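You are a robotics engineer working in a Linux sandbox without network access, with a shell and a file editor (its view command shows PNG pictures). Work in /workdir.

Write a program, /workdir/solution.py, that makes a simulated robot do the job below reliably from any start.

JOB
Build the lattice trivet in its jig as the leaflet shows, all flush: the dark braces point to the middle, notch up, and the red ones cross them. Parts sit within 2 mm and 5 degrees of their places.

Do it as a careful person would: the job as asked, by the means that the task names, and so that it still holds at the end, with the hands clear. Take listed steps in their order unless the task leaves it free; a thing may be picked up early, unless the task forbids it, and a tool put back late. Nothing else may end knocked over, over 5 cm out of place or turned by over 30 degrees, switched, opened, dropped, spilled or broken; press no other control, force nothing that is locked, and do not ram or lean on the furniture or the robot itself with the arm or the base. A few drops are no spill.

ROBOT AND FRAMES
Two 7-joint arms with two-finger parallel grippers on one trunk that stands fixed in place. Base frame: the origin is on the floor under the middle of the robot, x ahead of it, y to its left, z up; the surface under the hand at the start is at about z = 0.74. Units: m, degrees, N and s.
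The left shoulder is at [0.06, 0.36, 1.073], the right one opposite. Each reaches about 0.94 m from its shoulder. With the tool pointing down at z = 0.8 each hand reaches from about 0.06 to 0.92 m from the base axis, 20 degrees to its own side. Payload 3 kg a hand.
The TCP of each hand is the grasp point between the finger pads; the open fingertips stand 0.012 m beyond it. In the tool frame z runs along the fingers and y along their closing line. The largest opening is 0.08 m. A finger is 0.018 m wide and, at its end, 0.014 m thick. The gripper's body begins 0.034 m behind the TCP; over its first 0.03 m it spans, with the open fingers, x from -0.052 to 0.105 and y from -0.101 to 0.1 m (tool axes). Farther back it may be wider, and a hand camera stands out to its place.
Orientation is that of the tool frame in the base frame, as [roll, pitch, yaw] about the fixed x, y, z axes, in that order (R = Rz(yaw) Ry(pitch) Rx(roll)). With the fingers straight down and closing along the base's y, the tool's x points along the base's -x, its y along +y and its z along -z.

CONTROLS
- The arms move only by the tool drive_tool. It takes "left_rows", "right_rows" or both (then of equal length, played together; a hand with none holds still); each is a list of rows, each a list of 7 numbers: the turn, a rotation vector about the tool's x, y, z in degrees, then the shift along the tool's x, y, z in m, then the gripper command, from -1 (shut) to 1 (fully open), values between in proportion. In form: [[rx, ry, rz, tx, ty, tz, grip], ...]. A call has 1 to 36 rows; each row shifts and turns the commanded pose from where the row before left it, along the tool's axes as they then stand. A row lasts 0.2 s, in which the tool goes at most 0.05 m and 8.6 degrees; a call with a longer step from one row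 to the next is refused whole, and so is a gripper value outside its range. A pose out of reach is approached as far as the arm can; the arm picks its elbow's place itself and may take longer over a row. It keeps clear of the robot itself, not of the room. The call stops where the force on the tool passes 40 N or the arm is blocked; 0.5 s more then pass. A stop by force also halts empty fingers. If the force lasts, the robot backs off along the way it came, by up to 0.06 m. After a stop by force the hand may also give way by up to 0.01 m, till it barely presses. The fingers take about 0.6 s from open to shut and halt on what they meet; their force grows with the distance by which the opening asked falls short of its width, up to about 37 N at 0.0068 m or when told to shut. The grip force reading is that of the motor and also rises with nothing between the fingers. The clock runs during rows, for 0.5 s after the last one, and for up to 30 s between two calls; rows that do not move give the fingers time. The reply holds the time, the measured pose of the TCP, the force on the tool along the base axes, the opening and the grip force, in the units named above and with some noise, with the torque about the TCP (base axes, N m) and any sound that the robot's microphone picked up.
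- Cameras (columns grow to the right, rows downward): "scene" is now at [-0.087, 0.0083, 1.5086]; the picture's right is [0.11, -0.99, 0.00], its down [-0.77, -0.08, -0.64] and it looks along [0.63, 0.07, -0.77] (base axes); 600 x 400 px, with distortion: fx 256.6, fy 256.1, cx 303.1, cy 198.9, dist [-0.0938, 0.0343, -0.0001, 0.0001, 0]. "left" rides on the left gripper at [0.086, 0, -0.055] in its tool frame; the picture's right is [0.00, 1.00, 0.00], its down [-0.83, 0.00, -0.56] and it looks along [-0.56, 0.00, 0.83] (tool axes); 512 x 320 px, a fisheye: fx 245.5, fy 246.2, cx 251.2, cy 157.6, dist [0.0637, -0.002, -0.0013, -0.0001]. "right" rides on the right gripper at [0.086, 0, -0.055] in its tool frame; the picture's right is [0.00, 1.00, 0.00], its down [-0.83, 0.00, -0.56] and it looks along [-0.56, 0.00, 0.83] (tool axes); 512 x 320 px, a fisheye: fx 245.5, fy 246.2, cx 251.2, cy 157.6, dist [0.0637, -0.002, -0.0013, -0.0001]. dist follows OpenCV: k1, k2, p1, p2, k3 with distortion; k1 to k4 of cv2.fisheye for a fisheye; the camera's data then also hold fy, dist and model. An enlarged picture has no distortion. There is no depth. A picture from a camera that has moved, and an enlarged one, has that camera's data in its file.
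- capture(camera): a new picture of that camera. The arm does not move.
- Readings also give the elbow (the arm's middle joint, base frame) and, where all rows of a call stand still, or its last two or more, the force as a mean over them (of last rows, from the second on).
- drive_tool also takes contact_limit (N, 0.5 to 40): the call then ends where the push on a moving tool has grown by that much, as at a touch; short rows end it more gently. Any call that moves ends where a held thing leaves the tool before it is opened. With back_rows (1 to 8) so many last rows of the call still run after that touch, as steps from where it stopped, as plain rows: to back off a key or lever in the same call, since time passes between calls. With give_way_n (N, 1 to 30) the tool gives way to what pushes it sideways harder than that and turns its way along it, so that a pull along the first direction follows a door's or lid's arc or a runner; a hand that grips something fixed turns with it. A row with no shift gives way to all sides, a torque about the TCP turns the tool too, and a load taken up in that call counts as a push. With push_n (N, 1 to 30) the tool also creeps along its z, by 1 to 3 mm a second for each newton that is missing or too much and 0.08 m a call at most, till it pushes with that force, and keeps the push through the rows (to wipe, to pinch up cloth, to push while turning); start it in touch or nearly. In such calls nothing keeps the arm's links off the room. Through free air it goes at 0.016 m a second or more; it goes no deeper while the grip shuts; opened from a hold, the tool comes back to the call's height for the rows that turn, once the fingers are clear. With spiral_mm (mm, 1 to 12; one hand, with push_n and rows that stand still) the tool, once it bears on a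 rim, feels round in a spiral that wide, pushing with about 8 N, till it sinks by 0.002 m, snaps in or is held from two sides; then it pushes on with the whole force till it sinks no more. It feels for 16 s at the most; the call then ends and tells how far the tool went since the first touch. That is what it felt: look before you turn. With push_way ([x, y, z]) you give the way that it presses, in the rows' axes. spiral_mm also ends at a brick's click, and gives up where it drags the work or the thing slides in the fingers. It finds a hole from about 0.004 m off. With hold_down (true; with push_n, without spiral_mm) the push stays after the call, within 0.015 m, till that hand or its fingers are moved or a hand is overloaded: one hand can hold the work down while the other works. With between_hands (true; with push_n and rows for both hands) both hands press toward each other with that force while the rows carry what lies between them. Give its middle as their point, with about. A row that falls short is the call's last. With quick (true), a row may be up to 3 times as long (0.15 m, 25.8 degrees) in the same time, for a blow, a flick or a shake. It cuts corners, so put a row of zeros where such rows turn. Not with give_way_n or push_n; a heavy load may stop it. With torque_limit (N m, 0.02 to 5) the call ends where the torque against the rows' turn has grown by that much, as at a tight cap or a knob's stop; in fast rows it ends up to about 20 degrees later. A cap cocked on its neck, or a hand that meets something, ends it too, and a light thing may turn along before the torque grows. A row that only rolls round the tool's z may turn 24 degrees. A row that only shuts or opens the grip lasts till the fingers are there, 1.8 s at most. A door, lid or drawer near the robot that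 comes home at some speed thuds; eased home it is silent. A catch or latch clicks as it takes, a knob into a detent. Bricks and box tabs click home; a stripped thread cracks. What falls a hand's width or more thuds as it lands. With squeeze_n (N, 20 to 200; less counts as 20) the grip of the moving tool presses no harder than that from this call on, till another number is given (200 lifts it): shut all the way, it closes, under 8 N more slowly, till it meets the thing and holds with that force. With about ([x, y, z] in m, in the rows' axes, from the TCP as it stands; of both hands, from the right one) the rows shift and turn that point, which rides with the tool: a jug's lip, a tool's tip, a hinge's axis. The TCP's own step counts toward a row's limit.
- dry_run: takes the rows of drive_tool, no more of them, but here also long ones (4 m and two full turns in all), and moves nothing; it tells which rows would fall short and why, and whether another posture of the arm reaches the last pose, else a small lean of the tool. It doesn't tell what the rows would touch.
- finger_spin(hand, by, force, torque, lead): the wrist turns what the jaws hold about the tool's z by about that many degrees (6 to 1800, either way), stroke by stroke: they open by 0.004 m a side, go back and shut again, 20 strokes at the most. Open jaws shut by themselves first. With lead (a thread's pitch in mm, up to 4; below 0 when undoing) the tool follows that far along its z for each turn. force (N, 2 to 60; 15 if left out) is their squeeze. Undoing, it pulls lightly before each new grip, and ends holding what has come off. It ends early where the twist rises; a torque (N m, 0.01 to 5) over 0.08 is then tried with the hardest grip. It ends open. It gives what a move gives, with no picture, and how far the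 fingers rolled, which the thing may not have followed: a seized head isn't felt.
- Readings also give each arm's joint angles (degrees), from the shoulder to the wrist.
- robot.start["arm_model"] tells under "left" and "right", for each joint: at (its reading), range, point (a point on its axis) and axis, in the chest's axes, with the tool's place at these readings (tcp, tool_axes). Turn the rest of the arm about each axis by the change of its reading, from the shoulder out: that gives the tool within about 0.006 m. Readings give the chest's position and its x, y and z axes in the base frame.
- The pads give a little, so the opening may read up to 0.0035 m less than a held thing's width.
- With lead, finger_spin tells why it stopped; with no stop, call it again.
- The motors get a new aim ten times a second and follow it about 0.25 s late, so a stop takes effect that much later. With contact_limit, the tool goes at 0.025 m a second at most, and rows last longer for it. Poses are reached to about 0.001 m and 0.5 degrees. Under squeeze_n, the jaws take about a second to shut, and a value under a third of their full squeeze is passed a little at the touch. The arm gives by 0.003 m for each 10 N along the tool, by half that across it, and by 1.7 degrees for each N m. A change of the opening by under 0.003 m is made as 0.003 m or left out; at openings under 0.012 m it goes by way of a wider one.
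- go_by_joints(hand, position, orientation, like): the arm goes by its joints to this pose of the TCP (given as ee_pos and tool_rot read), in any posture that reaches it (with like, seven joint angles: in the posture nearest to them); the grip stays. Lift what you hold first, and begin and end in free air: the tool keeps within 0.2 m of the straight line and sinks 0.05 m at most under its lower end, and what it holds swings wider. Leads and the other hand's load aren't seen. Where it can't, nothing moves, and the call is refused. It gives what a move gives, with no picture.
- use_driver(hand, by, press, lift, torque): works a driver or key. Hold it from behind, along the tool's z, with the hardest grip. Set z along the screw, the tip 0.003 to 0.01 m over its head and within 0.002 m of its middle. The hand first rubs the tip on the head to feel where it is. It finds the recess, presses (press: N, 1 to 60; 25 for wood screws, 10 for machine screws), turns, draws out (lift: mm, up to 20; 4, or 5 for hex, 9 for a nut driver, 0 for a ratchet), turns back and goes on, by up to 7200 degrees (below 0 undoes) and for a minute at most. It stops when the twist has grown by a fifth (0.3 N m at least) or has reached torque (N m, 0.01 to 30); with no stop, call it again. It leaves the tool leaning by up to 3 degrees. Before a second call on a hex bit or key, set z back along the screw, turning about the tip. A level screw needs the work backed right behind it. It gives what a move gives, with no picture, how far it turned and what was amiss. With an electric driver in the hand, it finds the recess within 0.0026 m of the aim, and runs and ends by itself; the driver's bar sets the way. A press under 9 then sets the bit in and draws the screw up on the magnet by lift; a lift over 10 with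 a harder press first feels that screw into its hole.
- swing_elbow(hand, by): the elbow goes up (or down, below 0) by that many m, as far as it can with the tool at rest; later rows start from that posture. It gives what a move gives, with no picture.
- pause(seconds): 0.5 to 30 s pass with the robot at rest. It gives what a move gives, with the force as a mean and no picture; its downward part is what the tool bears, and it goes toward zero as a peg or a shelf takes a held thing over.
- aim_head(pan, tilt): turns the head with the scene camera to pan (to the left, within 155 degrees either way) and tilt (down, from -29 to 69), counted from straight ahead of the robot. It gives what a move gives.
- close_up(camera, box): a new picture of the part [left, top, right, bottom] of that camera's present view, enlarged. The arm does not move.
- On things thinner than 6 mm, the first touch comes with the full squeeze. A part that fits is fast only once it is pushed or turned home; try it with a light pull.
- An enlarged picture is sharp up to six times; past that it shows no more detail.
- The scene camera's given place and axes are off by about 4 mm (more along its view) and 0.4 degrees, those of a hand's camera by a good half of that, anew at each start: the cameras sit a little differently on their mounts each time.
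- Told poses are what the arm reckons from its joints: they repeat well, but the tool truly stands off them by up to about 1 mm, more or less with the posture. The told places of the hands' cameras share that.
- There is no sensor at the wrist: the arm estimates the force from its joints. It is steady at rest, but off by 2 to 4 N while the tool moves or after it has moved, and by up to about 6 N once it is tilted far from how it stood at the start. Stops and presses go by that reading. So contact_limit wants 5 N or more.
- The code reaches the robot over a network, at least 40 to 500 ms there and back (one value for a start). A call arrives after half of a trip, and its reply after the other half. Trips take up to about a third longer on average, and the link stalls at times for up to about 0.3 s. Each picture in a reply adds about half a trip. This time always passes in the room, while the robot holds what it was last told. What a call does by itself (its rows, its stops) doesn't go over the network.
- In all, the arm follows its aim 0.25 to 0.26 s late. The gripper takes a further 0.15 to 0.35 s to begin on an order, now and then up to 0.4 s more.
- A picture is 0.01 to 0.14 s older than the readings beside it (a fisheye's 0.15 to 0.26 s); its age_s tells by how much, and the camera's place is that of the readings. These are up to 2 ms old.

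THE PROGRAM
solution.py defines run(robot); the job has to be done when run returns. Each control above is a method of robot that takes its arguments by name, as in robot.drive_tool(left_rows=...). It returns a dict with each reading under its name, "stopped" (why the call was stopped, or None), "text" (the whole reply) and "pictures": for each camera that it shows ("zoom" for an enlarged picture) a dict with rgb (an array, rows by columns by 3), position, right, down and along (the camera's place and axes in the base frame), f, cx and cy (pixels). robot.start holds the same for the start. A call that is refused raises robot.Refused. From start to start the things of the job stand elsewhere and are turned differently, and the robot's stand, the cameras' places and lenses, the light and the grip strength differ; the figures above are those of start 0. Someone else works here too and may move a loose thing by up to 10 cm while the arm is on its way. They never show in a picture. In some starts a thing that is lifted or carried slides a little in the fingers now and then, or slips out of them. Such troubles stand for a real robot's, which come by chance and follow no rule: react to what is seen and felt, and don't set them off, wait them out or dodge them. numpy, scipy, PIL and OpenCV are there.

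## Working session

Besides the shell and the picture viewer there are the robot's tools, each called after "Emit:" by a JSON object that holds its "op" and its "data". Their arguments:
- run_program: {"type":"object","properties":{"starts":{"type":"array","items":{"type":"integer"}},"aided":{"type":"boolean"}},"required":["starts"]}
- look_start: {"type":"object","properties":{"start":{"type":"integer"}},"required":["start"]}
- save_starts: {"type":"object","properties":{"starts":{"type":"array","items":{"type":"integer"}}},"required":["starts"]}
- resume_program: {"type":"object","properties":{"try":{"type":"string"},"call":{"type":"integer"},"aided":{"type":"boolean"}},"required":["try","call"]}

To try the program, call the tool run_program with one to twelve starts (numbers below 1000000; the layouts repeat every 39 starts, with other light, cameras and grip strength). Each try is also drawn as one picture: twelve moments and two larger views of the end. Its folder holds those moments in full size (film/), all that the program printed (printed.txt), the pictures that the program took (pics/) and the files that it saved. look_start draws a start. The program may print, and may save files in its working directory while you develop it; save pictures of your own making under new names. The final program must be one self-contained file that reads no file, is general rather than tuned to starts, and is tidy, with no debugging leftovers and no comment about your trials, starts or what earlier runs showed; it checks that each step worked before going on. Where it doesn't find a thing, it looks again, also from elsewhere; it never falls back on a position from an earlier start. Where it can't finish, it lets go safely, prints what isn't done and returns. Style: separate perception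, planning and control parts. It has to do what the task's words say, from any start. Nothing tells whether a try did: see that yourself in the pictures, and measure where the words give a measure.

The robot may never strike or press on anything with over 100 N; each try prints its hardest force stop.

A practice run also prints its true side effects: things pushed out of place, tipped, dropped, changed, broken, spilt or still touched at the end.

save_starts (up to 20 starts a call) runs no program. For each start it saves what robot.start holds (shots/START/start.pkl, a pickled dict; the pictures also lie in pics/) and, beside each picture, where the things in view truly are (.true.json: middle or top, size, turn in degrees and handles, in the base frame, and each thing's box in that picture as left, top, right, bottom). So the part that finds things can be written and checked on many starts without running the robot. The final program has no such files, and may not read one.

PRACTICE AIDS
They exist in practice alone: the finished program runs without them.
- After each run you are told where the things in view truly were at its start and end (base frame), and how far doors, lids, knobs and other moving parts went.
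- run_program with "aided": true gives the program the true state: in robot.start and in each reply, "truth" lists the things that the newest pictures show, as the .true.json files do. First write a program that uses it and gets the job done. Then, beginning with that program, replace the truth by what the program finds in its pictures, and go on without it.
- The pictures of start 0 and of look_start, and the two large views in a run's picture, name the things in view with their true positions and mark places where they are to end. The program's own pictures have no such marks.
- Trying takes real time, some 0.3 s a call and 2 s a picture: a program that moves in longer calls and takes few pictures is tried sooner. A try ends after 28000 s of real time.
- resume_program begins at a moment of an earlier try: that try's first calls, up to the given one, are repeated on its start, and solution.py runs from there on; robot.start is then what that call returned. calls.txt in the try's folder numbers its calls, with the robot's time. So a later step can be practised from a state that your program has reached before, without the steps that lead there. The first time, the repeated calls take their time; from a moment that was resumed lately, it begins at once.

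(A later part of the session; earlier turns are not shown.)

```bash
cd /workdir; cat src/c_finding.py
```

```text
# ------------------------------------------------------------------------------------------------
# Perception: finding things on the table
# ------------------------------------------------------------------------------------------------

class Overhead:
    """A picture redrawn from above, as if all that it shows lay at one height."""

    def __init__(self, view, origin, half_size, cell):
        self.view, self.origin, self.cell = view, origin, cell
        self.points = grid(span(half_size[0], cell), span(half_size[1], cell), 0)
        self.shape = len(span(half_size[0], cell)), len(span(half_size[1], cell))
        self.pixels = view.project(apply(origin, self.points))
        self.known = self.shown = view.shows(self.pixels).reshape(self.shape)
        tones = lookup(view.tones(0.7), self.pixels).reshape(*self.shape, 3)
        self.tones = tones - self._table_tone(tones)

    def _table_tone(self, tones):
        """The tone of the bare table at each cell; light and lens tint it unevenly."""
        grey = self.known & (norm(tones[..., 1:], axis=2) < 0.6)
        table = np.median(tones[grey], axis=0) if grey.any() else np.zeros(3)
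        for tolerance in (0.3, 0.2):
            bare = (self.known & (norm(tones - table, axis=2) < tolerance)).astype(np.float32)[..., None]
            sums = cv2.blur(np.dstack([tones * bare, bare]), (round(0.15 / self.cell),) * 2)
            table = (sums[..., :3] + 0.02 * table) / (sums[..., 3:] + 0.02)
        return table

    def hide(self, bodies, material):
        """Leaves out the cells that show one of these bodies, unless something of the material covers it."""
        covers = {}
        for body in bodies:
            for own, corners in zip(body.solid.materials, body.solid.corners):
                outline = cv2.convexHull(self.view.project(apply(body.pose, corners)).round().astype(np.int32))
                cv2.fillConvexPoly(covers.setdefault(own, np.zeros(self.view.rgb.shape[:2], np.uint8)), outline, 1)
        self.known = self.shown.copy()
        for own, cover in covers.items():
            free = lookup(cv2.dilate(cover, np.ones((3, 3))), self.pixels).reshape(self.shape) == 0
            if own not in (None, "paper"):
                free |= self.unlikeness(material) < self.unlikeness(own) - 0.05
            self.known &= free

    def unlikeness(self, material):
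        return norm((self.tones - TONES[material] - (SIDE_SHADE / 3, 0, 0)) * (0.7, 1, 1), axis=2)

    def likeness(self, material):
        """From 0 to 1, how much each cell has the colour of a material."""
        light, hue = self.tones[..., 0], self.tones[..., 1:]
        if material == "paper":
            alike = np.clip(light / 0.3, 0, 1) * np.exp(-(norm(hue, axis=2) / 0.35) ** 2)
        else:
            own = TONES[material]
            amount = hue @ own[1:] / (own[1:] @ own[1:])
            stray = norm(hue - amount[..., None] * own[1:], axis=2)
            alike = np.clip(2 * amount - 0.3, 0, 1) * np.exp(-(stray / (0.15 + 0.3 * norm(hue, axis=2))) ** 2)
            alike *= np.clip(2.5 - 3 * np.abs(light - own[0] - SIDE_SHADE / 3), 0, 1)
        return (alike * self.known).astype(np.float32)

    def match(self, patches, yaws):
        """The best score and yaw at each cell for a pattern of (material, weight, middle, size) patches."""
        layers = {material: self.likeness(material) for material in {patch[0] for patch in patches}}
        steps = span(max(norm(np.abs(middle) + np.divide(size, 2)) for _, _, middle, size in patches), self.cell)
        offsets = grid(steps, steps, 0)
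        best, best_yaw = np.full(self.shape, -np.inf), np.zeros(self.shape)
        for yaw in yaws:
            local, kernels = apply(turn(yaw=-yaw), offsets)[:, :2], dict.fromkeys(layers, 0)
            for material, weight, middle, size in patches:
                inside = np.clip((np.divide(size, 2) - np.abs(local - middle)) / self.cell + 0.5, 0, 1).prod(1)
                kernels[material] += weight * inside.reshape(len(steps), -1) / inside.sum()
            score = sum(cv2.filter2D(layers[material], -1, kernel, borderType=cv2.BORDER_CONSTANT)
                        for material, kernel in kernels.items())
            best_yaw[score > best] = yaw
            best = np.maximum(best, score)
        return best.ravel(), best_yaw.ravel()

    def pose_at(self, index, yaw):
        return self.origin @ shift(*self.points[index]) @ turn(yaw=yaw)


def stitch(pictures):
    """One picture out of enlarged tiles that a camera took without moving."""
    focal = np.mean([picture["f"] for picture in pictures])
    corners = np.vstack([(np.array([(0, 0), picture["rgb"].shape[1::-1]]) - [picture["cx"], picture["cy"]])
                         * focal / picture["f"] for picture in pictures])
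    centre, size = -corners.min(0), np.ptp(corners, axis=0).astype(int)
    total = np.zeros((size[1], size[0], 4), np.float32)
    for picture in pictures:
        rows, columns = picture["rgb"].shape[:2]
        feather = np.outer(np.bartlett(rows), np.bartlett(columns))[..., None] ** 2
        zoom = focal / picture["f"]
        warp = np.c_[np.eye(2) * zoom, centre - zoom * np.array([picture["cx"], picture["cy"]])]
        total += cv2.warpAffine(np.dstack([picture["rgb"] * feather, feather]), warp, tuple(size))
    rgb = np.where(total[..., 3:] > 0, total[..., :3] / np.maximum(total[..., 3:], 1e-20), 90)
    return dict(pictures[0], rgb=rgb, f=focal, cx=centre[0], cy=centre[1])


def level(across, yaw, height=0.0, tilt=0.0):
    """The doubt about a thing that stands on a level surface."""
    return across, across, height, tilt, tilt, yaw


def find_jig(view, table_height):
    overhead = Overhead(view, shift(0.65, 0, table_height + BASE_HEIGHT * MM), (0.35, 0.5), 4 * MM)
    patches = [("blue", 0.5, (0, 0), (0.24, 0.2))] + [("rail", 0.25, (0, y), (0.24, 0.024)) for y in (-0.116, 0.116)]
    score, yaw = overhead.match(patches, span(90, 3))
    jig = Frame(overhead.pose_at(score.argmax(), yaw[score.argmax()]), solid=JIG)
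    search(view, jig, [jig], jig, nudges(span(8, 2), span(8, 2), yaw=span(3, 1)), blur=3)
    fit([view], [jig], [jig], {jig: level(5, 2, height=3)}, reaches=(8, 5, 3))
    return jig if score.max() > 0.5 and support(view, jig, [jig]) > 0.4 else None


def find_table_edge(view, table, yaw):
    """How far from its origin, in that direction, the wooden band round the table lies."""
    overhead = Overhead(view, table @ turn(yaw=yaw) @ shift(0.5), (0.3, 0.45), 3 * MM)
    warmth = overhead.tones[..., 1:] @ TONES["rail"][1:] * overhead.known
    ridge = np.median(warmth - ndimage.median_filter(warmth, (13, 1)), axis=1)
    return 0.5 + span(0.3, overhead.cell)[(ridge > 0.6 * ridge.max()).argmax()]


def find_leaflet(view, table, jig):
    """The leaflet, found by its lower edge behind the jig."""
    overhead = Overhead(view, table @ shift(0.17), (0.13, 0.45), 3 * MM)
    patches = [("paper", 1, (0.012, 0), (0.024, 0.42)), ("paper", -1, (-0.008, 0), (0.016, 0.42))]
    patches += [("paper", -0.25, (0.012, y), (0.024, 0.02)) for y in (-0.225, 0.225)]
    score, yaw = overhead.match(patches, span(20, 2))
    leaflet = Frame(overhead.pose_at(score.argmax(), yaw[score.argmax()]), solid=LEAFLET)
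    search(view, leaflet, [jig, leaflet], leaflet, nudges(span(8, 1), span(16, 1), yaw=span(2, 0.5)))
    fit([view], [leaflet], [jig, leaflet], {leaflet: level(4, 1)})
    return leaflet if score.max() > 0.4 else None


class Part(Frame):
    """A bar or a brace. It is inspected once a hand camera has seen it from close by."""

    def __init__(self, kind, local, parent=None):
        super().__init__(local, parent, kind.solid)
        self.kind, self.inspected = kind, False
        self.spine = grid(span(kind.length / 2 - 2 * MM, 4 * MM), 0, 0)

    @property
    def stance(self):
        """How far it is rolled about its length: NOTCH_UP, NOTCH_DOWN or, on a side, 90 or 270."""
        return round(np.degrees(np.arctan2(self.pose[2, 1], self.pose[2, 2])) / 90) % 4 * 90

    @property
    def spot(self):
        """The frame under its middle, on what it rests on."""
        return self.pose @ inv(resting(self.kind, self.stance))

    def gaps(self, other):
        """How far each point of its spine lies outside another body."""
        return other.solid.distance(apply(inv(other.pose) @ self.pose, self.spine))


def standing_height(kind, stance):
    return kind.width if stance % 180 else HEIGHT * MM


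def resting(kind, stance):
    """The pose of a part above the spot that it rests on."""
    return shift(z=standing_height(kind, stance) / 2) @ turn(roll=stance)


def around(spot, kind, slack=10):
    """Spots that keep the ends of a part within about slack mm of where they are on this one, which comes first."""
    swing = np.degrees(slack * MM / kind.length)
    spots = spot @ nudges(span(slack, slack / 6), span(slack, slack / 8), yaw=span(swing, swing / 4))
    return np.roll(spots, -(len(spots) // 2), axis=0)


def on_top(spots, kind, bodies):
    """Spots on the table, raised and tilted as a part over each of them would lie on the bodies."""
    middle, heights = 150, np.zeros((300, 300), np.float32)
    pieces = [apply(inv(spots[0]) @ body.pose, corners) / MM for body in bodies for corners in body.solid.corners]
    for corners in sorted(pieces, key=lambda corners: corners[:, 2].max()):
        outline = cv2.convexHull((corners[:, :2] + middle).round().astype(np.int32))
        cv2.fillConvexPoly(heights, outline, corners[:, 2].max())
    along = span(kind.length / 2 - 3 * MM, 3 * MM)
    under = lookup(heights, apply(inv(spots[0]) @ spots, grid(along, 0, 0))[..., :2] / MM + middle)
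    # It comes to rest at the slope that brings its middle lowest.
    slopes = span(0.04, MM) / kind.length
    lowest = (under[:, None] - np.outer(slopes, along / MM).astype(np.float32)).max(2)
    best = (lowest + np.abs(slopes)).argmin(1)
    steps = np.zeros((len(spots), 6))
    steps[:, 2], steps[:, 4] = lowest[np.arange(len(spots)), best], -np.degrees(np.arctan(slopes[best]))
    return spots @ twist(steps)


def streaks(overhead, kind):
    """Spots, the best first, where a streak of a part's colour and length lies."""
    colour, length = kind.colour, kind.length
    patches = [(colour, 1, (0, 0), (length, 0.008))]
    patches += [(colour, -0.2, (0, side * 0.017), (length, 0.006)) for side in (1, -1)]
    patches += [(colour, -0.1, (side * (length / 2 + 0.014), 0), (0.012, 0.008)) for side in (1, -1)]
    score, yaw = overhead.match(patches, np.arange(-90, 90, 0.45 / length))
    while score.max() > 0.25:
        best = score.argmax()
        yield overhead.pose_at(best, yaw[best])
        near = apply(turn(yaw=-yaw[best]), overhead.points - overhead.points[best])
        score[(np.abs(near[:, 0]) < 0.85 * length) & (np.abs(near[:, 1]) < 0.014)] = 0


ARM_DOUBT, HEAD_DOUBT = (0.7, 0.7, 0.7, 0.15, 0.15, 0.15), (6, 6, 8, 0.4, 0.4, 0.4)
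CLEARLY_SEEN, SEEN, GONE = 0.75, 0.55, 0.3


class Scene:
    """What is known of the table and the things on it."""

    def __init__(self, jig):
        self.jig = jig
        self.lattice = Frame(np.eye(4), jig)
        self.leaflet = self.wall = self.middle = self.half_size = None
        self.loose, self.built, self.failed_poses = [], {}, []

    @property
    def table(self):
        return self.jig.pose @ shift(z=-BASE_HEIGHT * MM)

    def parts(self, without=None):
        return [part for part in [*self.built.values(), *self.loose] if part is not without]

    def bodies(self, without=None):
        return [self.jig, self.leaflet] + self.parts(without)

    def missing(self, kind):
        return kind.count - sum(part.kind is kind for part in self.parts())

    def is_stray(self, part):
        """Whether a part lies on or against something, and not flat on the table."""
        corners = grid(part.spine[[0, -1], 0], (-0.02, 0.02), 0)
        return apply(inv(self.table) @ part.spot, corners)[:, 2].max() > 3 * MM

    def find_table(self, view):
        far, left, near, right = (find_table_edge(view, self.table, yaw) for yaw in (0, 90, 180, 270))
        self.wall = Frame(self.table @ shift(far), solid=WALL)
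        self.middle = self.table @ shift((far - near) / 2, (left - right) / 2)
        self.half_size = np.array([far + near, left + right]) / 2 - 0.02

    def is_over_table(self, points, margin=0.0):
        return (np.abs(apply(inv(self.middle), points)[..., :2]) < self.half_size - margin).all((-1, -2))

    def align(self, view, frame, doubt):
        """Corrects a frame that the camera rides on by the jig, as far as that is in view."""
        fit([view], [self.jig], self.bodies(), {frame: doubt}, reaches=(8, 5, 3))

    def settle(self, view, kind, spots, likely, without=None):
        """The part, near one of the spots and in any stance, that suits the picture best; and its support."""
        tries = []
        blur = max(1.5, round(0.8 * MM * view.focal / norm(spots[0][:3, 3] - view.camera.pose[:3, 3])))
        for stance in (NOTCH_UP, NOTCH_DOWN, 90, 270):
            foot = Frame(spots[0])
            part = Part(kind, resting(kind, stance), foot)
            bodies = self.bodies(without) + [part]
            search(view, part, bodies, foot, inv(spots[0]) @ spots, blur)
            for penalty, doubt in ((0, level(2, 2, height=0.5)), (0.1, (2, 2, 4, 15, 3, 2))):
                fit([view], [part], bodies, {foot: doubt}, reaches=(2 * blur + 2 * bool(penalty), 2 * blur, 2))
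                share, detail = Outline(view, part, bodies).agreement()
                tries.append((share + detail / 25 + 0.08 * (stance in likely) - penalty, Part(kind, part.pose), share))
                if not self.is_stray(part):
                    break
        return max(tries, key=lambda attempt: attempt[0])[1:]

    def find_loose_parts(self, view, middle, half_size, inspecting=False):
        """Looks anew for the loose parts that a view shows round a point of the table, the clearest first."""
        rise = shift(z=12 * MM)
        overhead = Overhead(view, middle @ rise, half_size, 2 * MM)
        trusted = [part for part in self.loose if part.inspected and not inspecting]
        self.loose = [part for part in self.loose if view.covers(part) < 0.9]
        for needed, kind in itertools.product((CLEARLY_SEEN, SEEN), KINDS):
            overhead.hide(self.bodies() + view.blockers, kind.colour)
            for spot in itertools.islice(streaks(overhead, kind), self.missing(kind) and self.missing(kind) + 4):
                spots = on_top(around(spot @ inv(rise), kind), kind, [self.jig] + self.parts())
                part, share = self.settle(view, kind, spots, kind.stances)
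                if (share > needed and self.missing(kind) and view.covers(part) > 0.6
                        and self.is_over_table(apply(part.pose, part.spine))
                        and all(np.mean(part.gaps(other) < 0) < 0.3 for other in self.parts())):
                    part.inspected = inspecting
                    same = [old for old in trusted if old.kind is kind and part.gaps(old).max() < 4 * MM]
                    self.loose.append(same[0] if same else part)

    def check_built(self, view):
        """Forgets the built parts that a view shows to be gone, and names those that seem to stand proud."""
        proud = []
        for name, part in list(self.built.items()):
            seat, ends = part.local, apply(part.pose, part.spine[[0, -1]])
            fit([view], [part], self.bodies(), {part: (0.5, 0.3, 2, 0.5, 0.15 / part.kind.length, 0.2)})
            if support(view, part, self.bodies()) < GONE:
                del self.built[name]
            elif (apply(part.pose, part.spine[[0, -1]]) - ends)[:, 2].max() > 1.5 * MM:
                proud.append(name)
            part.local = seat
        return proud

    def measure_hold(self, view, tool, load):
        """The held part's pose in the tool and its support; the same fit corrects the tool and the lattice."""
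        grip = Frame(np.eye(4), tool)
        held = Part(load.kind, load.local, grip)
        bodies = self.bodies() + [held]
        steady, slid = (0.7, 0.3, 0.35, 0.5, 0.35, 0.3), (1, 0.3, 1, 0.5, 1, 0.3)
        # Seen end on, a part shows its tilt poorly; so it is taken to have stayed unless it clearly slid.
        fit([view], [held], bodies, {grip: steady})
        stayed = support(view, held, bodies)
        search(view, held, bodies, grip, nudges(x=span(6, 1), z=span(4, 1), pitch=span(8, 1)))
        fit([view], [held], bodies, {grip: slid})
        if support(view, held, bodies) < stayed + 0.08:
            grip.local = np.eye(4)
        near = [part for part in self.built.values() if view.covers(part) > 0]
        seats = [part.local for part in near]
        self.lattice.local = np.eye(4)
        doubts = {tool: ARM_DOUBT, grip: steady, **{part: level(0.25, 0.1) for part in near}}
        if len(self.built) >= len(LINES):
            doubts[self.lattice] = level(0.4, 0.15)
        fit([view], [held, self.jig] + near, bodies, doubts, reaches=(8, 5, 3, 2))
        share = support(view, held, bodies)
        for part, seat in zip(near, seats):
            part.local = seat
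        return grip.local @ load.local, share

    def clearance(self, poses, points, without=None):
        """How near the points (x, y, z, radius), moved by any of the poses, come to anything; 0.02 m at most."""
        moved = apply(np.reshape(poses, (-1, 4, 4)), points[:, :3]).reshape(-1, 3)
        radii = np.resize(points[:, 3], len(moved))
        least = min(0.02, (moved[:, 2] - radii).min() - self.table[2, 3])
        for body in self.bodies(without) + [self.wall]:
            local = apply(inv(body.pose), moved)
            near = ((local > body.solid.low - 0.025) & (local < body.solid.high + 0.025)).all(1)
            least = (body.solid.distance(local[near]) - radii[near]).min(initial=least)
        return least
```

```bash
cd /workdir; cat src/d_planning.py src/e_control.py
```

```text
# ------------------------------------------------------------------------------------------------
# Planning
# ------------------------------------------------------------------------------------------------

# A place is where a part belongs, in the jig's frame. Lowered into it, the part first meets something when
# it is entry above its seat. Its way in is a list of steps for the end that goes first: how far toward that
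# end and how high over the entry (mm), and how steeply it dips. That end is pushed against its stop, which
# leaves all the play to the other. The upper bars go in level, guided by their notches.
Place = namedtuple("Place", "name kind stance pose entry way")
INTO_SLOTS = ((-1.5, 3, 1.6), (-1.5, 0, 1.6), (-1.5, -3.5, 1.6),
              (1.4, -3.5, 1.6), (1.4, -3.5, 1.6), (1.4, -4, 0.8), (1.4, -4.5, 0))
INTO_NOTCHES = ((0, 3, 0),)
INTO_CORNERS = ((-1.5, 3, 4), (-1.5, 0.3, 4), (-1.5, -2.3, 4),
                (0.9, -2.3, 4), (0.9, -2.3, 4), (0.9, -2.4, 2), (0.9, -2.5, 0), (0, -4.5, 0))


def leaflet_steps():
    """The sixteen places, in the order of the leaflet."""
    def place(name, kind, stance, x, y, yaw, entry, way):
        pose = shift(x * MM, y * MM) @ turn(yaw=yaw) @ resting(kind, stance)
        return Place(name, kind, stance, pose, entry * MM, way)

    steps = [place(f"lower bar {n}", BAR, NOTCH_UP, x, 0, 90, RAIL_HEIGHT, INTO_SLOTS) for n, x in enumerate(-LINES, 1)]
    steps += [place(f"upper bar {n}", BAR, NOTCH_DOWN, 0, y, 0, HEIGHT, INTO_NOTCHES)
              for n, y in enumerate(LINES[[1, 2, 0, 3]], 1)]
    for kind, stance, slant in ((DARK, NOTCH_UP, 45), (RED, NOTCH_DOWN, -45)):
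        steps += [place(f"{kind.name} {n}", kind, stance, x, y, slant * np.sign(x * y), HEIGHT, INTO_CORNERS)
                  for n, (x, y) in enumerate(grid((PITCH, -PITCH), (PITCH, -PITCH)), 1)]
    return steps


SIDES, OTHER = {"right": -1, "left": 1}, {"right": "left", "left": "right"}
ARM_LENGTH, HAND_LENGTH, WRIST_OFFSET, WRIST_RANGE = 0.7194, 0.207, 0.088, (-209, 119)
CARRY_HEIGHT = (BASE_HEIGHT + HEIGHT + 20) * MM
GRIP_DEPTH, RELEASE_PLAY = 8.5 * MM, 6 * MM


def shoulder(side):
    return np.array([0.06, 0.36 * SIDES[side], 1.073])


def wrist_state(side, poses):
    """For tool poses, the wrist's distance from the shoulder and the angle of its last joint."""
    tool_x, tool_z = poses[..., :3, 0], poses[..., :3, 2]
    flange = poses[..., :3, 3] - HAND_LENGTH * tool_z - shoulder(side)
    outward = flange - (flange * tool_z).sum(-1, keepdims=True) * tool_z
    outward /= norm(outward, axis=-1, keepdims=True)
    roll = np.degrees(np.arctan2((np.cross(outward, tool_x) * tool_z).sum(-1), -(outward * tool_x).sum(-1)))
    return norm(flange - WRIST_OFFSET * outward, axis=-1), (SIDES[side] * roll + 225) % 360 - 225


def strain(side, poses):
    """A cost for tool poses near the arm's limits; infinite beyond them."""
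    stretch, roll = wrist_state(side, poses)
    spare_length = np.minimum(ARM_LENGTH - stretch, stretch - 0.24)
    spare_roll = np.minimum(roll - WRIST_RANGE[0], WRIST_RANGE[1] - roll)
    cost = 4 * np.maximum(1 - spare_length / 0.025, 0) ** 2 + 3 * np.maximum(1 - spare_roll / 20, 0) ** 2
    return np.where((spare_length > 0.002) & (spare_roll > 3), cost, np.inf)


def hand_points(opening):
    """Points (x, y, z, radius) that cover the hand, in the tool frame."""
    y = opening / MM / 2
    half = np.vstack([
        grid(span(9, 4.5), y + np.array([0, 7, 14]), (FINGERTIP, 6, 0, -7), 0),
        grid(span(10, 10), y + 20, -18, 1), grid(span(10, 10), y + 26, -27, 1),
        grid(span(18, 9), np.linspace(0, 94, 12), -40, 6), grid(span(14, 7), 97, (-44, -52, -65, -80, -95), 7),
        grid((-22, 22), np.linspace(0, 94, 10), (-55, -70), 7), grid((-28, 28), np.linspace(0, 90, 8), -95, 8),
        grid((-49, -40), (0, 13), (-40, -52, -64, -76), 6), grid((78, 88, 95), (0, 11), (-47, -58), 6),
        grid(102, (0, 11), (-58, -70), 6), grid(span(60, 30), (0, 30, 60), -125, 20)])
    return np.vstack([half, half * [1, -1, 1, 1]]) * MM


def load_points(kind, hold):
    """Points (x, y, z, radius) that cover a part in the hand."""
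    spine = apply(hold, grid(span(kind.length / 2 - 4 * MM, 8 * MM), 0, (-5 * MM, 5 * MM)))
    return np.c_[spine, np.full(len(spine), 6 * MM)]


def sweep(side, start, goal):
    """Tool poses a row apart from start to goal, in an arc about the shoulder that the wrist can follow."""
    ends, centre = [], shift(*shoulder(side))
    for pose in (start, goal):
        x, y, z = pose[:3, 3] - shoulder(side)
        bearing = np.degrees(np.arctan2(y, x))
        roll, pitch, yaw = Rotation.from_matrix(pose[:3, :3]).as_euler("xyz", degrees=True)
        expected = bearing + 180 + SIDES[side] * wrist_state(side, pose)[1]
        ends.append(np.r_[np.hypot(x, y), z, bearing, roll % 360, pitch, yaw + 360 * round((expected - yaw) / 360)])
    change = ends[1] - ends[0]
    length = norm([*change[:2], np.radians(change[2]) * max(ends[0][0], ends[1][0])])
    count = int(1.6 * max(length / 0.048, np.abs(change[3:]).sum() / 8.4)) + 1
    shares = (1 - np.cos(np.linspace(0, np.pi, count + 1)[1:])) / 2
    return np.array([centre @ turn(yaw=bearing) @ shift(radius, 0, z) @ turn(roll, pitch, yaw - bearing)
                     for radius, z, bearing, roll, pitch, yaw in ends[0] + shares[:, None] * change])


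def route(scene, side, start, goal, points, without=None):
    """Tool poses from start to goal that keep the points clear, or None; it turns well before the leaflet."""
    def drawn_back(pose, limit):
        return shift(min(limit - pose[0, 3], 0)) @ pose

    front = scene.leaflet.pose[0, 3]
    ways = [[]] + [[drawn_back(start, front - gap), drawn_back(goal, front - gap)] for gap in (0.12, 0.2, 0.3)]
    for way in ways:
        stops = [start] + way + [goal]
        path = np.concatenate([sweep(side, a, b) for a, b in zip(stops, stops[1:])])
        needed = min(0.015, scene.clearance([start, goal], points, without) - MM)
        within_reach = np.isfinite(strain(side, path))
        if within_reach[within_reach.argmax():].all() and scene.clearance(path, points, without) > needed:
            return path
    return None


def grip_pose(top, yaw, offset, lean, depth):
    """The tool over a spot: its camera toward yaw, its fingertips offset that way and depth below top."""
    tip = shift(offset, 0, top - depth + 9 * MM * abs(np.sin(np.radians(lean))))
    return turn(yaw=yaw) @ tip @ turn(pitch=lean) @ turn(roll=180) @ shift(z=-FINGERTIP * MM)


def lifted(pose, height):
    return shift(z=height) @ pose


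def aloft(scene, tool, points):
    """The tool pose, raised till all the points pass well over the lattice."""
    lowest = (apply(tool, points[:, :3])[:, 2] - points[:, 3]).min()
    return lifted(tool, max(scene.table[2, 3] + CARRY_HEIGHT - lowest, 0))


def crowding(clearance):
    return 3 * max(1 - clearance / 0.006, 0) ** 2 if clearance > 0.0005 else np.inf


def ill_luck(scene, tool):
    """A cost for a tool pose over which things have gone wrong more than once."""
    near = [norm((pose - tool)[:2, 3]) < 0.02 and norm(untwist(inv(pose) @ tool)[3:]) < 5 for pose in scene.failed_poses]
    return 3 * max(sum(near) - 1, 0)


def cheapest(options, finish, most=1500):
    """The cheapest option after finish, which is slow, has completed it and added to its cost."""
    best = None
    for option in sorted((option for option in options if np.isfinite(option.cost)), key=lambda each: each.cost)[:most]:
        if best and option.cost >= best.cost - 0.2:
            break
        option = finish(option)
        if np.isfinite(option.cost) and (not best or option.cost < best.cost):
            best = option
    return best


# A carry takes a part with the tool at pick, in the frame of the part's spot, and the fingers opening wide.
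# The part then lies at hold in the tool frame and is brought to the pose goal. If the other hand is to take
# it over there, next_hold is where it lies in that hand.
Carry = namedtuple("Carry", "cost side part pick opening hold goal next_hold", defaults=[None])


def loaded_points(kind, hold):
    return np.vstack([hand_points(held_width(kind, hold)), load_points(kind, hold)])


def held_width(kind, hold):
    return kind.width if abs(hold[1, 1]) > 0.7 else HEIGHT * MM


def with_pick(scene, carry):
    """The carry with the opening that leaves most room on the way down, and the cost of that room."""
    part, tool = carry.part, carry.part.spot @ carry.pick
    way_down = [lifted(tool, height) for height in (0, 0.01, 0.025, CARRY_HEIGHT)]
    skew = np.arccos(min(abs(carry.pick[1, 1]), 1))
    least = held_width(part.kind, carry.hold) / np.cos(skew) + 0.02 * np.tan(skew)
    cost, opening = min((crowding(scene.clearance(way_down, hand_points(least + play))), -least - play)
                        for play in (0.006, 0.01, 0.016))
    if skew > 0.1:
        cost += crowding(scene.clearance(lifted(tool, 0.02), load_points(part.kind, carry.hold), without=part))
    return carry._replace(cost=carry.cost + cost + ill_luck(scene, tool), opening=-opening)


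def has_route(scene, side, kind, hold, start, goal, without=None):
    points = loaded_points(kind, hold)
    return route(scene, side, aloft(scene, start, points), aloft(scene, goal, points), points, without) is not None


def release_height(scene, kind, tool, without=None):
    """The cost and the height of the best moment to let go, for a tool pose that would seat its part."""
    points = hand_points(kind.width + RELEASE_PLAY)
    return min((crowding(scene.clearance(lifted(tool, height), points, without)) + 150 * height, height)
               for height in (0, 0.004, 0.008, 0.01, 0.012))


def seat_pose(scene, place, flip, roll):
    """A part's pose in its place, rolled a little about the line where it enters."""
    pivot = place.pose @ turn(roll=-place.stance) @ shift(z=place.entry - HEIGHT * MM / 2)
    return scene.lattice.pose @ pivot @ turn(yaw=flip) @ turn(roll=roll) @ inv(pivot) @ place.pose


def entry_poses(seat, place, end):
    """Poses of a part from just over its place into it, with the given end (1 or -1) first."""
    toe = seat @ turn(roll=-place.stance) @ shift(end * place.kind.length / 2, 0, -HEIGHT * MM / 2)
    return np.array([lifted(toe @ shift(end * x * MM) @ turn(pitch=end * pitch) @ inv(toe) @ seat, place.entry + z * MM)
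                     for x, z, pitch in place.way])


def weaving(tool, pivot, lengthwise, swing):
    """Tool poses that swing about the frame pivot, more and more, while they shift along its x by lengthwise."""
    rows = np.arange(1, 36)
    steps = np.zeros((len(rows), 6))
    steps[:, 0] = lengthwise[0] * np.minimum(rows / 2, 1) + lengthwise[1] * np.sin(2 * np.pi * rows / 5)
    steps[:, 5] = swing * np.minimum(0.5 + rows / 30, 1) * np.sin(2 * np.pi * rows / 11.67)
    return pivot @ twist(steps) @ inv(pivot) @ tool


def plan_placing(scene, parts, place):
    """The best carry that takes one of the parts straight to its place, or None."""
    kind, options = place.kind, []
    offset = PITCH * MM if kind is BAR else 0.0
    rolls = (0, 3, -3, 6, -6) if place.entry < HEIGHT * MM else (0,)
    for end, lean in grid((0, 180), span(21, 7)):
        pick = grip_pose(HEIGHT * MM, end, offset, lean, GRIP_DEPTH)
        hold = inv(pick) @ resting(kind, place.stance)
        for side, flip, roll in itertools.product(SIDES, (0, 180), rolls):
            goal = seat_pose(scene, place, flip, roll)
            cost = (lean / 10) ** 2 + abs(roll) / 3 + strain(side, goal @ inv(hold))
            options += [Carry(cost + strain(side, part.spot @ pick) + 0.5 * norm(part.pose[:3, 3] - shoulder(side)),
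                              side, part, pick, None, hold, goal) for part in parts if np.isfinite(cost)]

    def finish(carry):
        part, tool = carry.part, carry.goal @ inv(carry.hold)
        carry = with_pick(scene, carry)
        cost = carry.cost + release_height(scene, kind, tool, part)[0] + ill_luck(scene, tool)
        if np.isinf(cost) or not has_route(scene, carry.side, kind, carry.hold, part.spot @ carry.pick, tool, part):
            cost = np.inf
        return carry._replace(cost=cost)

    return cheapest(options, finish)


def plan_turning(scene, parts, stance):
    """The best carry that holds one of the parts out to the other hand, or None.

    The hands grip it a quarter turn apart, so the one that takes it can stand it a quarter turn nearer to stance.
    """
    def end_grip(kind, stance, end):
        top = standing_height(kind, stance)
        pick = grip_pose(top, end, PITCH * MM if kind is BAR else 0.022, 20, min(top - 2 * MM, 10 * MM))
        return pick, inv(pick) @ resting(kind, stance)

    options = []
    meetings = shift(0.45, 0, scene.table[2, 3] + 0.14) @ nudges(x=span(50, 50), yaw=np.r_[-30:31:15, 150:211:15])
    for part, end, quarter, side in itertools.product(parts, (0, 180), (90, -90), SIDES):
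        if (part.stance + quarter - stance) % 360 == 180:
            continue
        pick, hold = end_grip(part.kind, part.stance, end)
        next_hold = end_grip(part.kind, (part.stance + quarter) % 360, 180 - end)[1]
        goals = meetings @ turn(roll=part.stance + quarter / 2)
        givers, takers = goals @ inv(hold), goals @ inv(next_hold)
        costs = strain(side, part.spot @ pick) + strain(side, givers) + strain(OTHER[side], takers)
        costs += 5 * np.abs(goals[:, 1, 0]) + 10 * np.abs(goals[:, 0, 3] - 0.45)
        options += [Carry(cost, side, part, pick, None, hold, goal, next_hold)
                    for cost, goal, giver in zip(costs, goals, givers) if giver[1, 2] * SIDES[side] < 0]

    def finish(carry):
        carry, part = with_pick(scene, carry), carry.part
        passable = np.isfinite(carry.cost) and has_route(
            scene, carry.side, part.kind, carry.hold, part.spot @ carry.pick, carry.goal @ inv(carry.hold), part)
        return carry if passable else carry._replace(cost=np.inf)

    return cheapest(options, finish)


def free_spots(scene, kind):
    """Spots on the table where a part can stand well apart from everything."""
    spots = scene.middle @ nudges(*(span(half / MM, 50) for half in scene.half_size), yaw=np.arange(0, 360, 30))
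    spines = apply(spots, grid(span(kind.length / 2, 0.02), 0, 0.01))
    free = scene.is_over_table(spines, margin=0.07) & (spines[..., 0].max(1) < scene.leaflet.pose[0, 3] - 0.05)
    for body in scene.bodies():
        local = apply(inv(body.pose), spines)
        outside = np.maximum(np.maximum(body.solid.low - local, local - body.solid.high), 0)
        free &= norm(outside, axis=2).min(1) > 0.04
    return spots[free]


def with_spot(scene, carry, start, spots, suits=None):
    """The carry with a goal on one of the spots, near the tool pose start, where the part suits."""
    side, kind, hold = carry.side, carry.part.kind, carry.hold
    goals = spots @ resting(kind, Part(kind, turn(roll=180) @ hold).stance)
    tools = goals @ inv(hold)
    costs = (strain(side, tools) + 2 * norm(tools[:, :3, 3] - start[:3, 3], axis=1)
             + 8 * np.maximum(np.abs(norm(tools[:, :2, 3] - shoulder(side)[:2], axis=1) - 0.5) - 0.07, 0)
             + 8 * np.maximum(0.38 - tools[:, 0, 3], 0))
    points = hand_points(held_width(kind, hold) + 2 * RELEASE_PLAY)
    for index in np.argsort(costs)[:min(np.isfinite(costs).sum(), 600):5]:
        if (scene.clearance(lifted(tools[index], 2 * MM), points, carry.part) > MM
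                and (not suits or suits(Part(kind, goals[index])))
                and has_route(scene, side, kind, hold, start, tools[index], carry.part)):
            return carry._replace(cost=carry.cost + costs[index], goal=goals[index])
    return carry._replace(cost=np.inf)


def any_grips(part):
    """Carries, still without a goal, that take a part anywhere along it; a skew grip turns it as it shuts."""
    kind, top, carries = part.kind, standing_height(part.kind, part.stance), []
    offsets = np.r_[span(0.0775, 0.0155), -0.106, 0.106] if kind is BAR else span(0.028, 0.014)
    deepest, skews = min(top - 2 * MM, 12 * MM), span(60, 15)
    leans, rolls, depths = (-44, -36, -24, -12, 0, 12, 22), span(14, 14), (deepest, 4.5 * MM)
    for end, offset, lean, roll, depth in grid((0, 180), offsets, leans, rolls, depths):
        square = grip_pose(top, end, offset, lean, min(depth, deepest - abs(roll) * 0.15 * MM))
        hold = inv(square) @ resting(kind, part.stance)
        point = turn(yaw=end) @ shift(offset, 0, top - depth / 2)
        picks = point @ nudges(yaw=skews) @ turn(roll) @ inv(point) @ square
        costs = (lean / 25) ** 2 + (roll / 10) ** 2 + (skews / 20) ** 2 + (offset / kind.length * 3) ** 2
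        costs += 2 * (depth < deepest)
        for side in SIDES:
            carries += [Carry(cost, side, part, pick, None, hold, None)
                        for cost, pick in zip(costs + strain(side, part.spot @ picks), picks)]
    return carries


def plan_fetching(scene, parts, suits=None):
    """The best carry that brings one of the parts, all of one kind, to a free spot where it suits, or None."""
    def finish(carry):
        carry = with_pick(scene, carry)
        if np.isinf(carry.cost):
            return carry
        return with_spot(scene, carry, carry.part.spot @ carry.pick, spots, suits)

    if not parts:
        return None
    spots = free_spots(scene, parts[0].kind)
    return cheapest([carry for part in parts for carry in any_grips(part)], finish)


Reach = namedtuple("Reach", "cost side tool")


def plan_reaching(scene, starts, tools, costs, points):
    """The best of the tool poses for either hand, given where each one starts, or None."""
    options = [Reach(cost + norm(untwist(inv(start) @ tool)[3:]) / 90 + 5 * norm((tool - start)[:3, 3]), side, tool)
               for side, start in starts.items() for tool, cost in zip(tools, costs + strain(side, tools))]
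    return cheapest(options, lambda reach: reach._replace(
        cost=reach.cost + crowding(scene.clearance(reach.tool, points)) + ill_luck(scene, reach.tool)))


def plan_pressing(scene, starts, spot):
    """The best way to put shut fingertips on a spot, or None."""
    ways, points = grid(np.arange(0, 360, 15), span(24, 8)), hand_points(0)
    tools = np.array([spot @ grip_pose(0, yaw, -9 * MM * np.sign(lean), lean, 0) for yaw, lean in ways])
    return plan_reaching(scene, starts, tools, (ways[:, 1] / 8) ** 2, points[points[:, 2] < -0.015])


def plan_looking(scene, starts, spot):
    """The best way to look down on a spot with a hand camera, or None."""
    ways, sighted = grid(np.arange(0, 360, 30), (0, 10, 20, 30)), shift(-0.082, 0, 0.194)
    tools = np.array([spot @ turn(yaw=yaw) @ turn(180, slant - 34) @ inv(sighted) for yaw, slant in ways])
    return plan_reaching(scene, starts, tools, (ways[:, 1] / 8) ** 2, hand_points(0.08))


# ------------------------------------------------------------------------------------------------
# Control: one arm, and the head
# ------------------------------------------------------------------------------------------------

TOUCH = 7


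class Setback(Exception):
    """A step did not go as planned; the table has to be looked at again."""


class Arm:
    """Moves one hand through poses and takes pictures with its camera."""

    FIELD_OF_VIEW = 37
    REST_JOINTS = [-60, 15, 0, 120, 0, 45, 0]

    def __init__(self, robot, side):
        self.robot, self.side = robot, side
        self.reply, self.asked_opening, self.load = robot.start, 0.08, None
        self.aim = shift(*robot.start[f"{side}_ee_pos"])
        self.aim[:3, :3] = Rotation.from_matrix(np.transpose(robot.start["arm_model"][side]["tool_axes"])).as_matrix()
        picture = robot.start["pictures"][side]
        self.told_mount = inv(self.aim) @ camera_pose(picture)
        self.mount = Frame(self.told_mount)
        angle = np.radians(self.FIELD_OF_VIEW)
        radius = picture["f"] * angle * (1 + picture["dist"][0] * angle ** 2)
        self.box = [round(picture[middle] + sign * radius) for sign in (-1, 1) for middle in ("cx", "cy")]
        self.box = np.clip(self.box, 0, picture["rgb"].shape[1::-1] * 2).tolist()
        self.rest = shift(0.35, 0.86 * SIDES[side], 0.93) @ turn(180, 0, -120 * SIDES[side])
        self.goal = self.rest

    @property
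    def pose(self):
        return shift(*self.reply[f"{self.side}_ee_pos"]) @ turn(*self.reply[f"{self.side}_tool_rot"])

    @property
    def opening(self):
        return self.reply[f"{self.side}_grip_width"]

    @property
    def points(self):
        """Points that cover the hand and what it holds."""
        if self.load:
            return loaded_points(self.load.kind, self.load.local)
        return hand_points(max(self.opening, self.asked_opening))

    @property
    def is_resting(self):
        return norm((self.aim - self.rest)[:3, 3]) < 0.01

    @property
    def is_wound(self):
        """Whether the elbow has wandered so far that a joint may soon run into its end."""
        joints = self.reply[f"{self.side}_joint angles"]
        return joints[1] < 0 or abs(joints[2]) > 35

    def unwind(self):
        """Goes to rest by the joints, with the elbow up."""
        try:
            self.reply = self.robot.go_by_joints(hand=self.side, position=self.rest[:3, 3].tolist(),
                                                 orientation=[180, 0, heading(self.rest)], like=self.REST_JOINTS)
            self.catch_up(self.rest)
        except self.robot.Refused:
            self.move(self.rest)

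    def drive(self, poses, **options):
        """Drives through the poses, a row each; says whether it got to the end without a stop."""
        grip = float(np.clip(self.asked_opening / 0.04 - 1, -1, 1))
        for first in range(0, len(poses), 36):
            chain = [self.aim, *poses[first:first + 36]]
            steps = [untwist(inv(a) @ b) for a, b in zip(chain, chain[1:])]
            rows = [[*step[3:].tolist(), *(step[:3] * MM).tolist(), grip] for step in steps]
            try:
                self.reply = self.robot.drive_tool(**{f"{self.side}_rows": rows}, **options)
            except self.robot.Refused as refusal:
                raise Setback(f"the {self.side} arm refused a move") from refusal
            stopped = self.reply["stopped"] or "stopped" in self.reply["text"]
            self.aim = chain[-1]
            if stopped:
                self.catch_up(min(chain, key=lambda pose: norm(untwist(inv(pose) @ self.pose))))
            if self.load and self.opening < 0.003:
                kind, self.load = self.load.kind, None
                raise Setback(f"a {kind.name} is not in the {self.side} hand")
            if stopped:
                return False
        return True

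    def catch_up(self, aim):
        """Takes the tool's place as its aim; its turn too, unless that is as near to aim as the arm gets."""
        pose = self.pose
        if norm(untwist(inv(aim) @ pose)[3:]) < 1:
            pose[:3, :3] = aim[:3, :3]
        self.aim = pose

    def follow(self, path):
        """Moves along a path through free air."""
        self.goal = path[-1]
        if not self.drive([*path, self.goal]):
            raise Setback(f"the {self.side} hand was stopped on its way")
        for _ in range(3):
            if self.is_off(self.goal, 2, 1):
                self.catch_up(self.aim)
                self.drive(sweep(self.side, self.aim, self.goal))
        if self.is_off(self.goal, 6, 3):
            self.catch_up(self.aim)
            raise Setback(f"the {self.side} hand fell short")

    def is_off(self, goal, millimetres, degrees):
        miss = untwist(inv(self.pose) @ goal)
        return norm(miss[:3]) > millimetres or norm(miss[3:]) > degrees

    def move(self, goal):
        self.follow(sweep(self.side, self.aim, goal))

    def land(self, goal, slack):
        """Brings the tool to within slack (mm and degrees) of a nearby goal.

        The arm rounds off small steps, so each try is a hop.
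        """
        for _ in range(8):
            miss = untwist(inv(self.pose) @ goal)
            off = np.abs(miss) > slack
            if not off.any():
                return
            aim = self.aim @ twist(miss * off)
            run_up = lifted(aim @ twist(-np.sign(miss) * off * (2.5, 2.5, 0, 1.2, 1.2, 1.2)), 0.005)
            if not self.drive([*sweep(self.side, self.aim, run_up), aim, aim]):
                raise Setback(f"the {self.side} hand met something")

    def feel(self, step, force=TOUCH):
        """Shifts the tool slowly by a step; says whether it met something on the way."""
        shares = np.linspace(0, 1, int(norm(step) / 0.003) + 2)[1:]
        return not self.drive([shift(*share * np.asarray(step)) @ self.aim for share in shares], contact_limit=force)

    def lower(self, depth, force=TOUCH):
        return self.feel((0, 0, -depth), force)

    def rub(self, poses, force):
        """Goes through the poses while it presses down."""
        self.drive(poses, push_n=force, push_way=(-self.aim[2, :3]).tolist())
        self.catch_up(self.aim)

    def set_opening(self, opening):
        self.asked_opening = opening
        self.drive([self.aim])

    def grip(self, kind, hold):
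        """Shuts the fingers on a part that is to lie at hold."""
        wide = self.asked_opening
        self.set_opening(0)
        if not -4 * MM < self.opening - held_width(kind, hold) < 2 * MM:
            self.set_opening(wide)
            raise Setback(f"the {self.side} fingers did not close on a {kind.name}")
        self.load = Part(kind, hold)

    def release(self, play):
        width, self.load = held_width(self.load.kind, self.load.local), None
        self.set_opening(width + play)

    def look(self):
        """A view, and the frame of the tool in it; that frame's own pose is the error of the readings."""
        picture = self.robot.close_up(camera=self.side, box=self.box)["pictures"]["zoom"]
        tool = Frame(np.eye(4), Frame(self.pose))
        fingers = Frame(np.eye(4), tool, fingers_solid(self.opening))
        return View(picture, Frame(self.mount.local, tool), [fingers]), tool


class Head:
    """Takes a sharp picture of all that the arms can reach."""

    REACHED = grid((0.26, 1.1), (-0.72, 0.8), 0.74)

    def __init__(self, robot):
        self.robot, self.mount_error = robot, np.eye(4)

    def look(self, pan):
        self.robot.aim_head(pan=pan, tilt=48)
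        whole = self.robot.capture(camera="scene")["pictures"]["scene"]
        pixels = View(whole, Frame(camera_pose(whole))).project(self.REACHED)
        size = np.array(whole["rgb"].shape[1::-1])
        low, high = np.maximum(pixels.min(0), 0), np.minimum(pixels.max(0), size)
        tile = (high - low) / (3, 2)
        boxes = [np.clip([low + index * tile - 3, low + (index + 1) * tile + 3], 0, size)
                 for index in grid(range(3), range(2))]
        picture = stitch([self.robot.close_up(camera="scene", box=box.round().astype(int).ravel().tolist())
                          ["pictures"]["zoom"] for box in boxes])
        return View(picture, Frame(self.mount_error, Frame(camera_pose(picture))))
```

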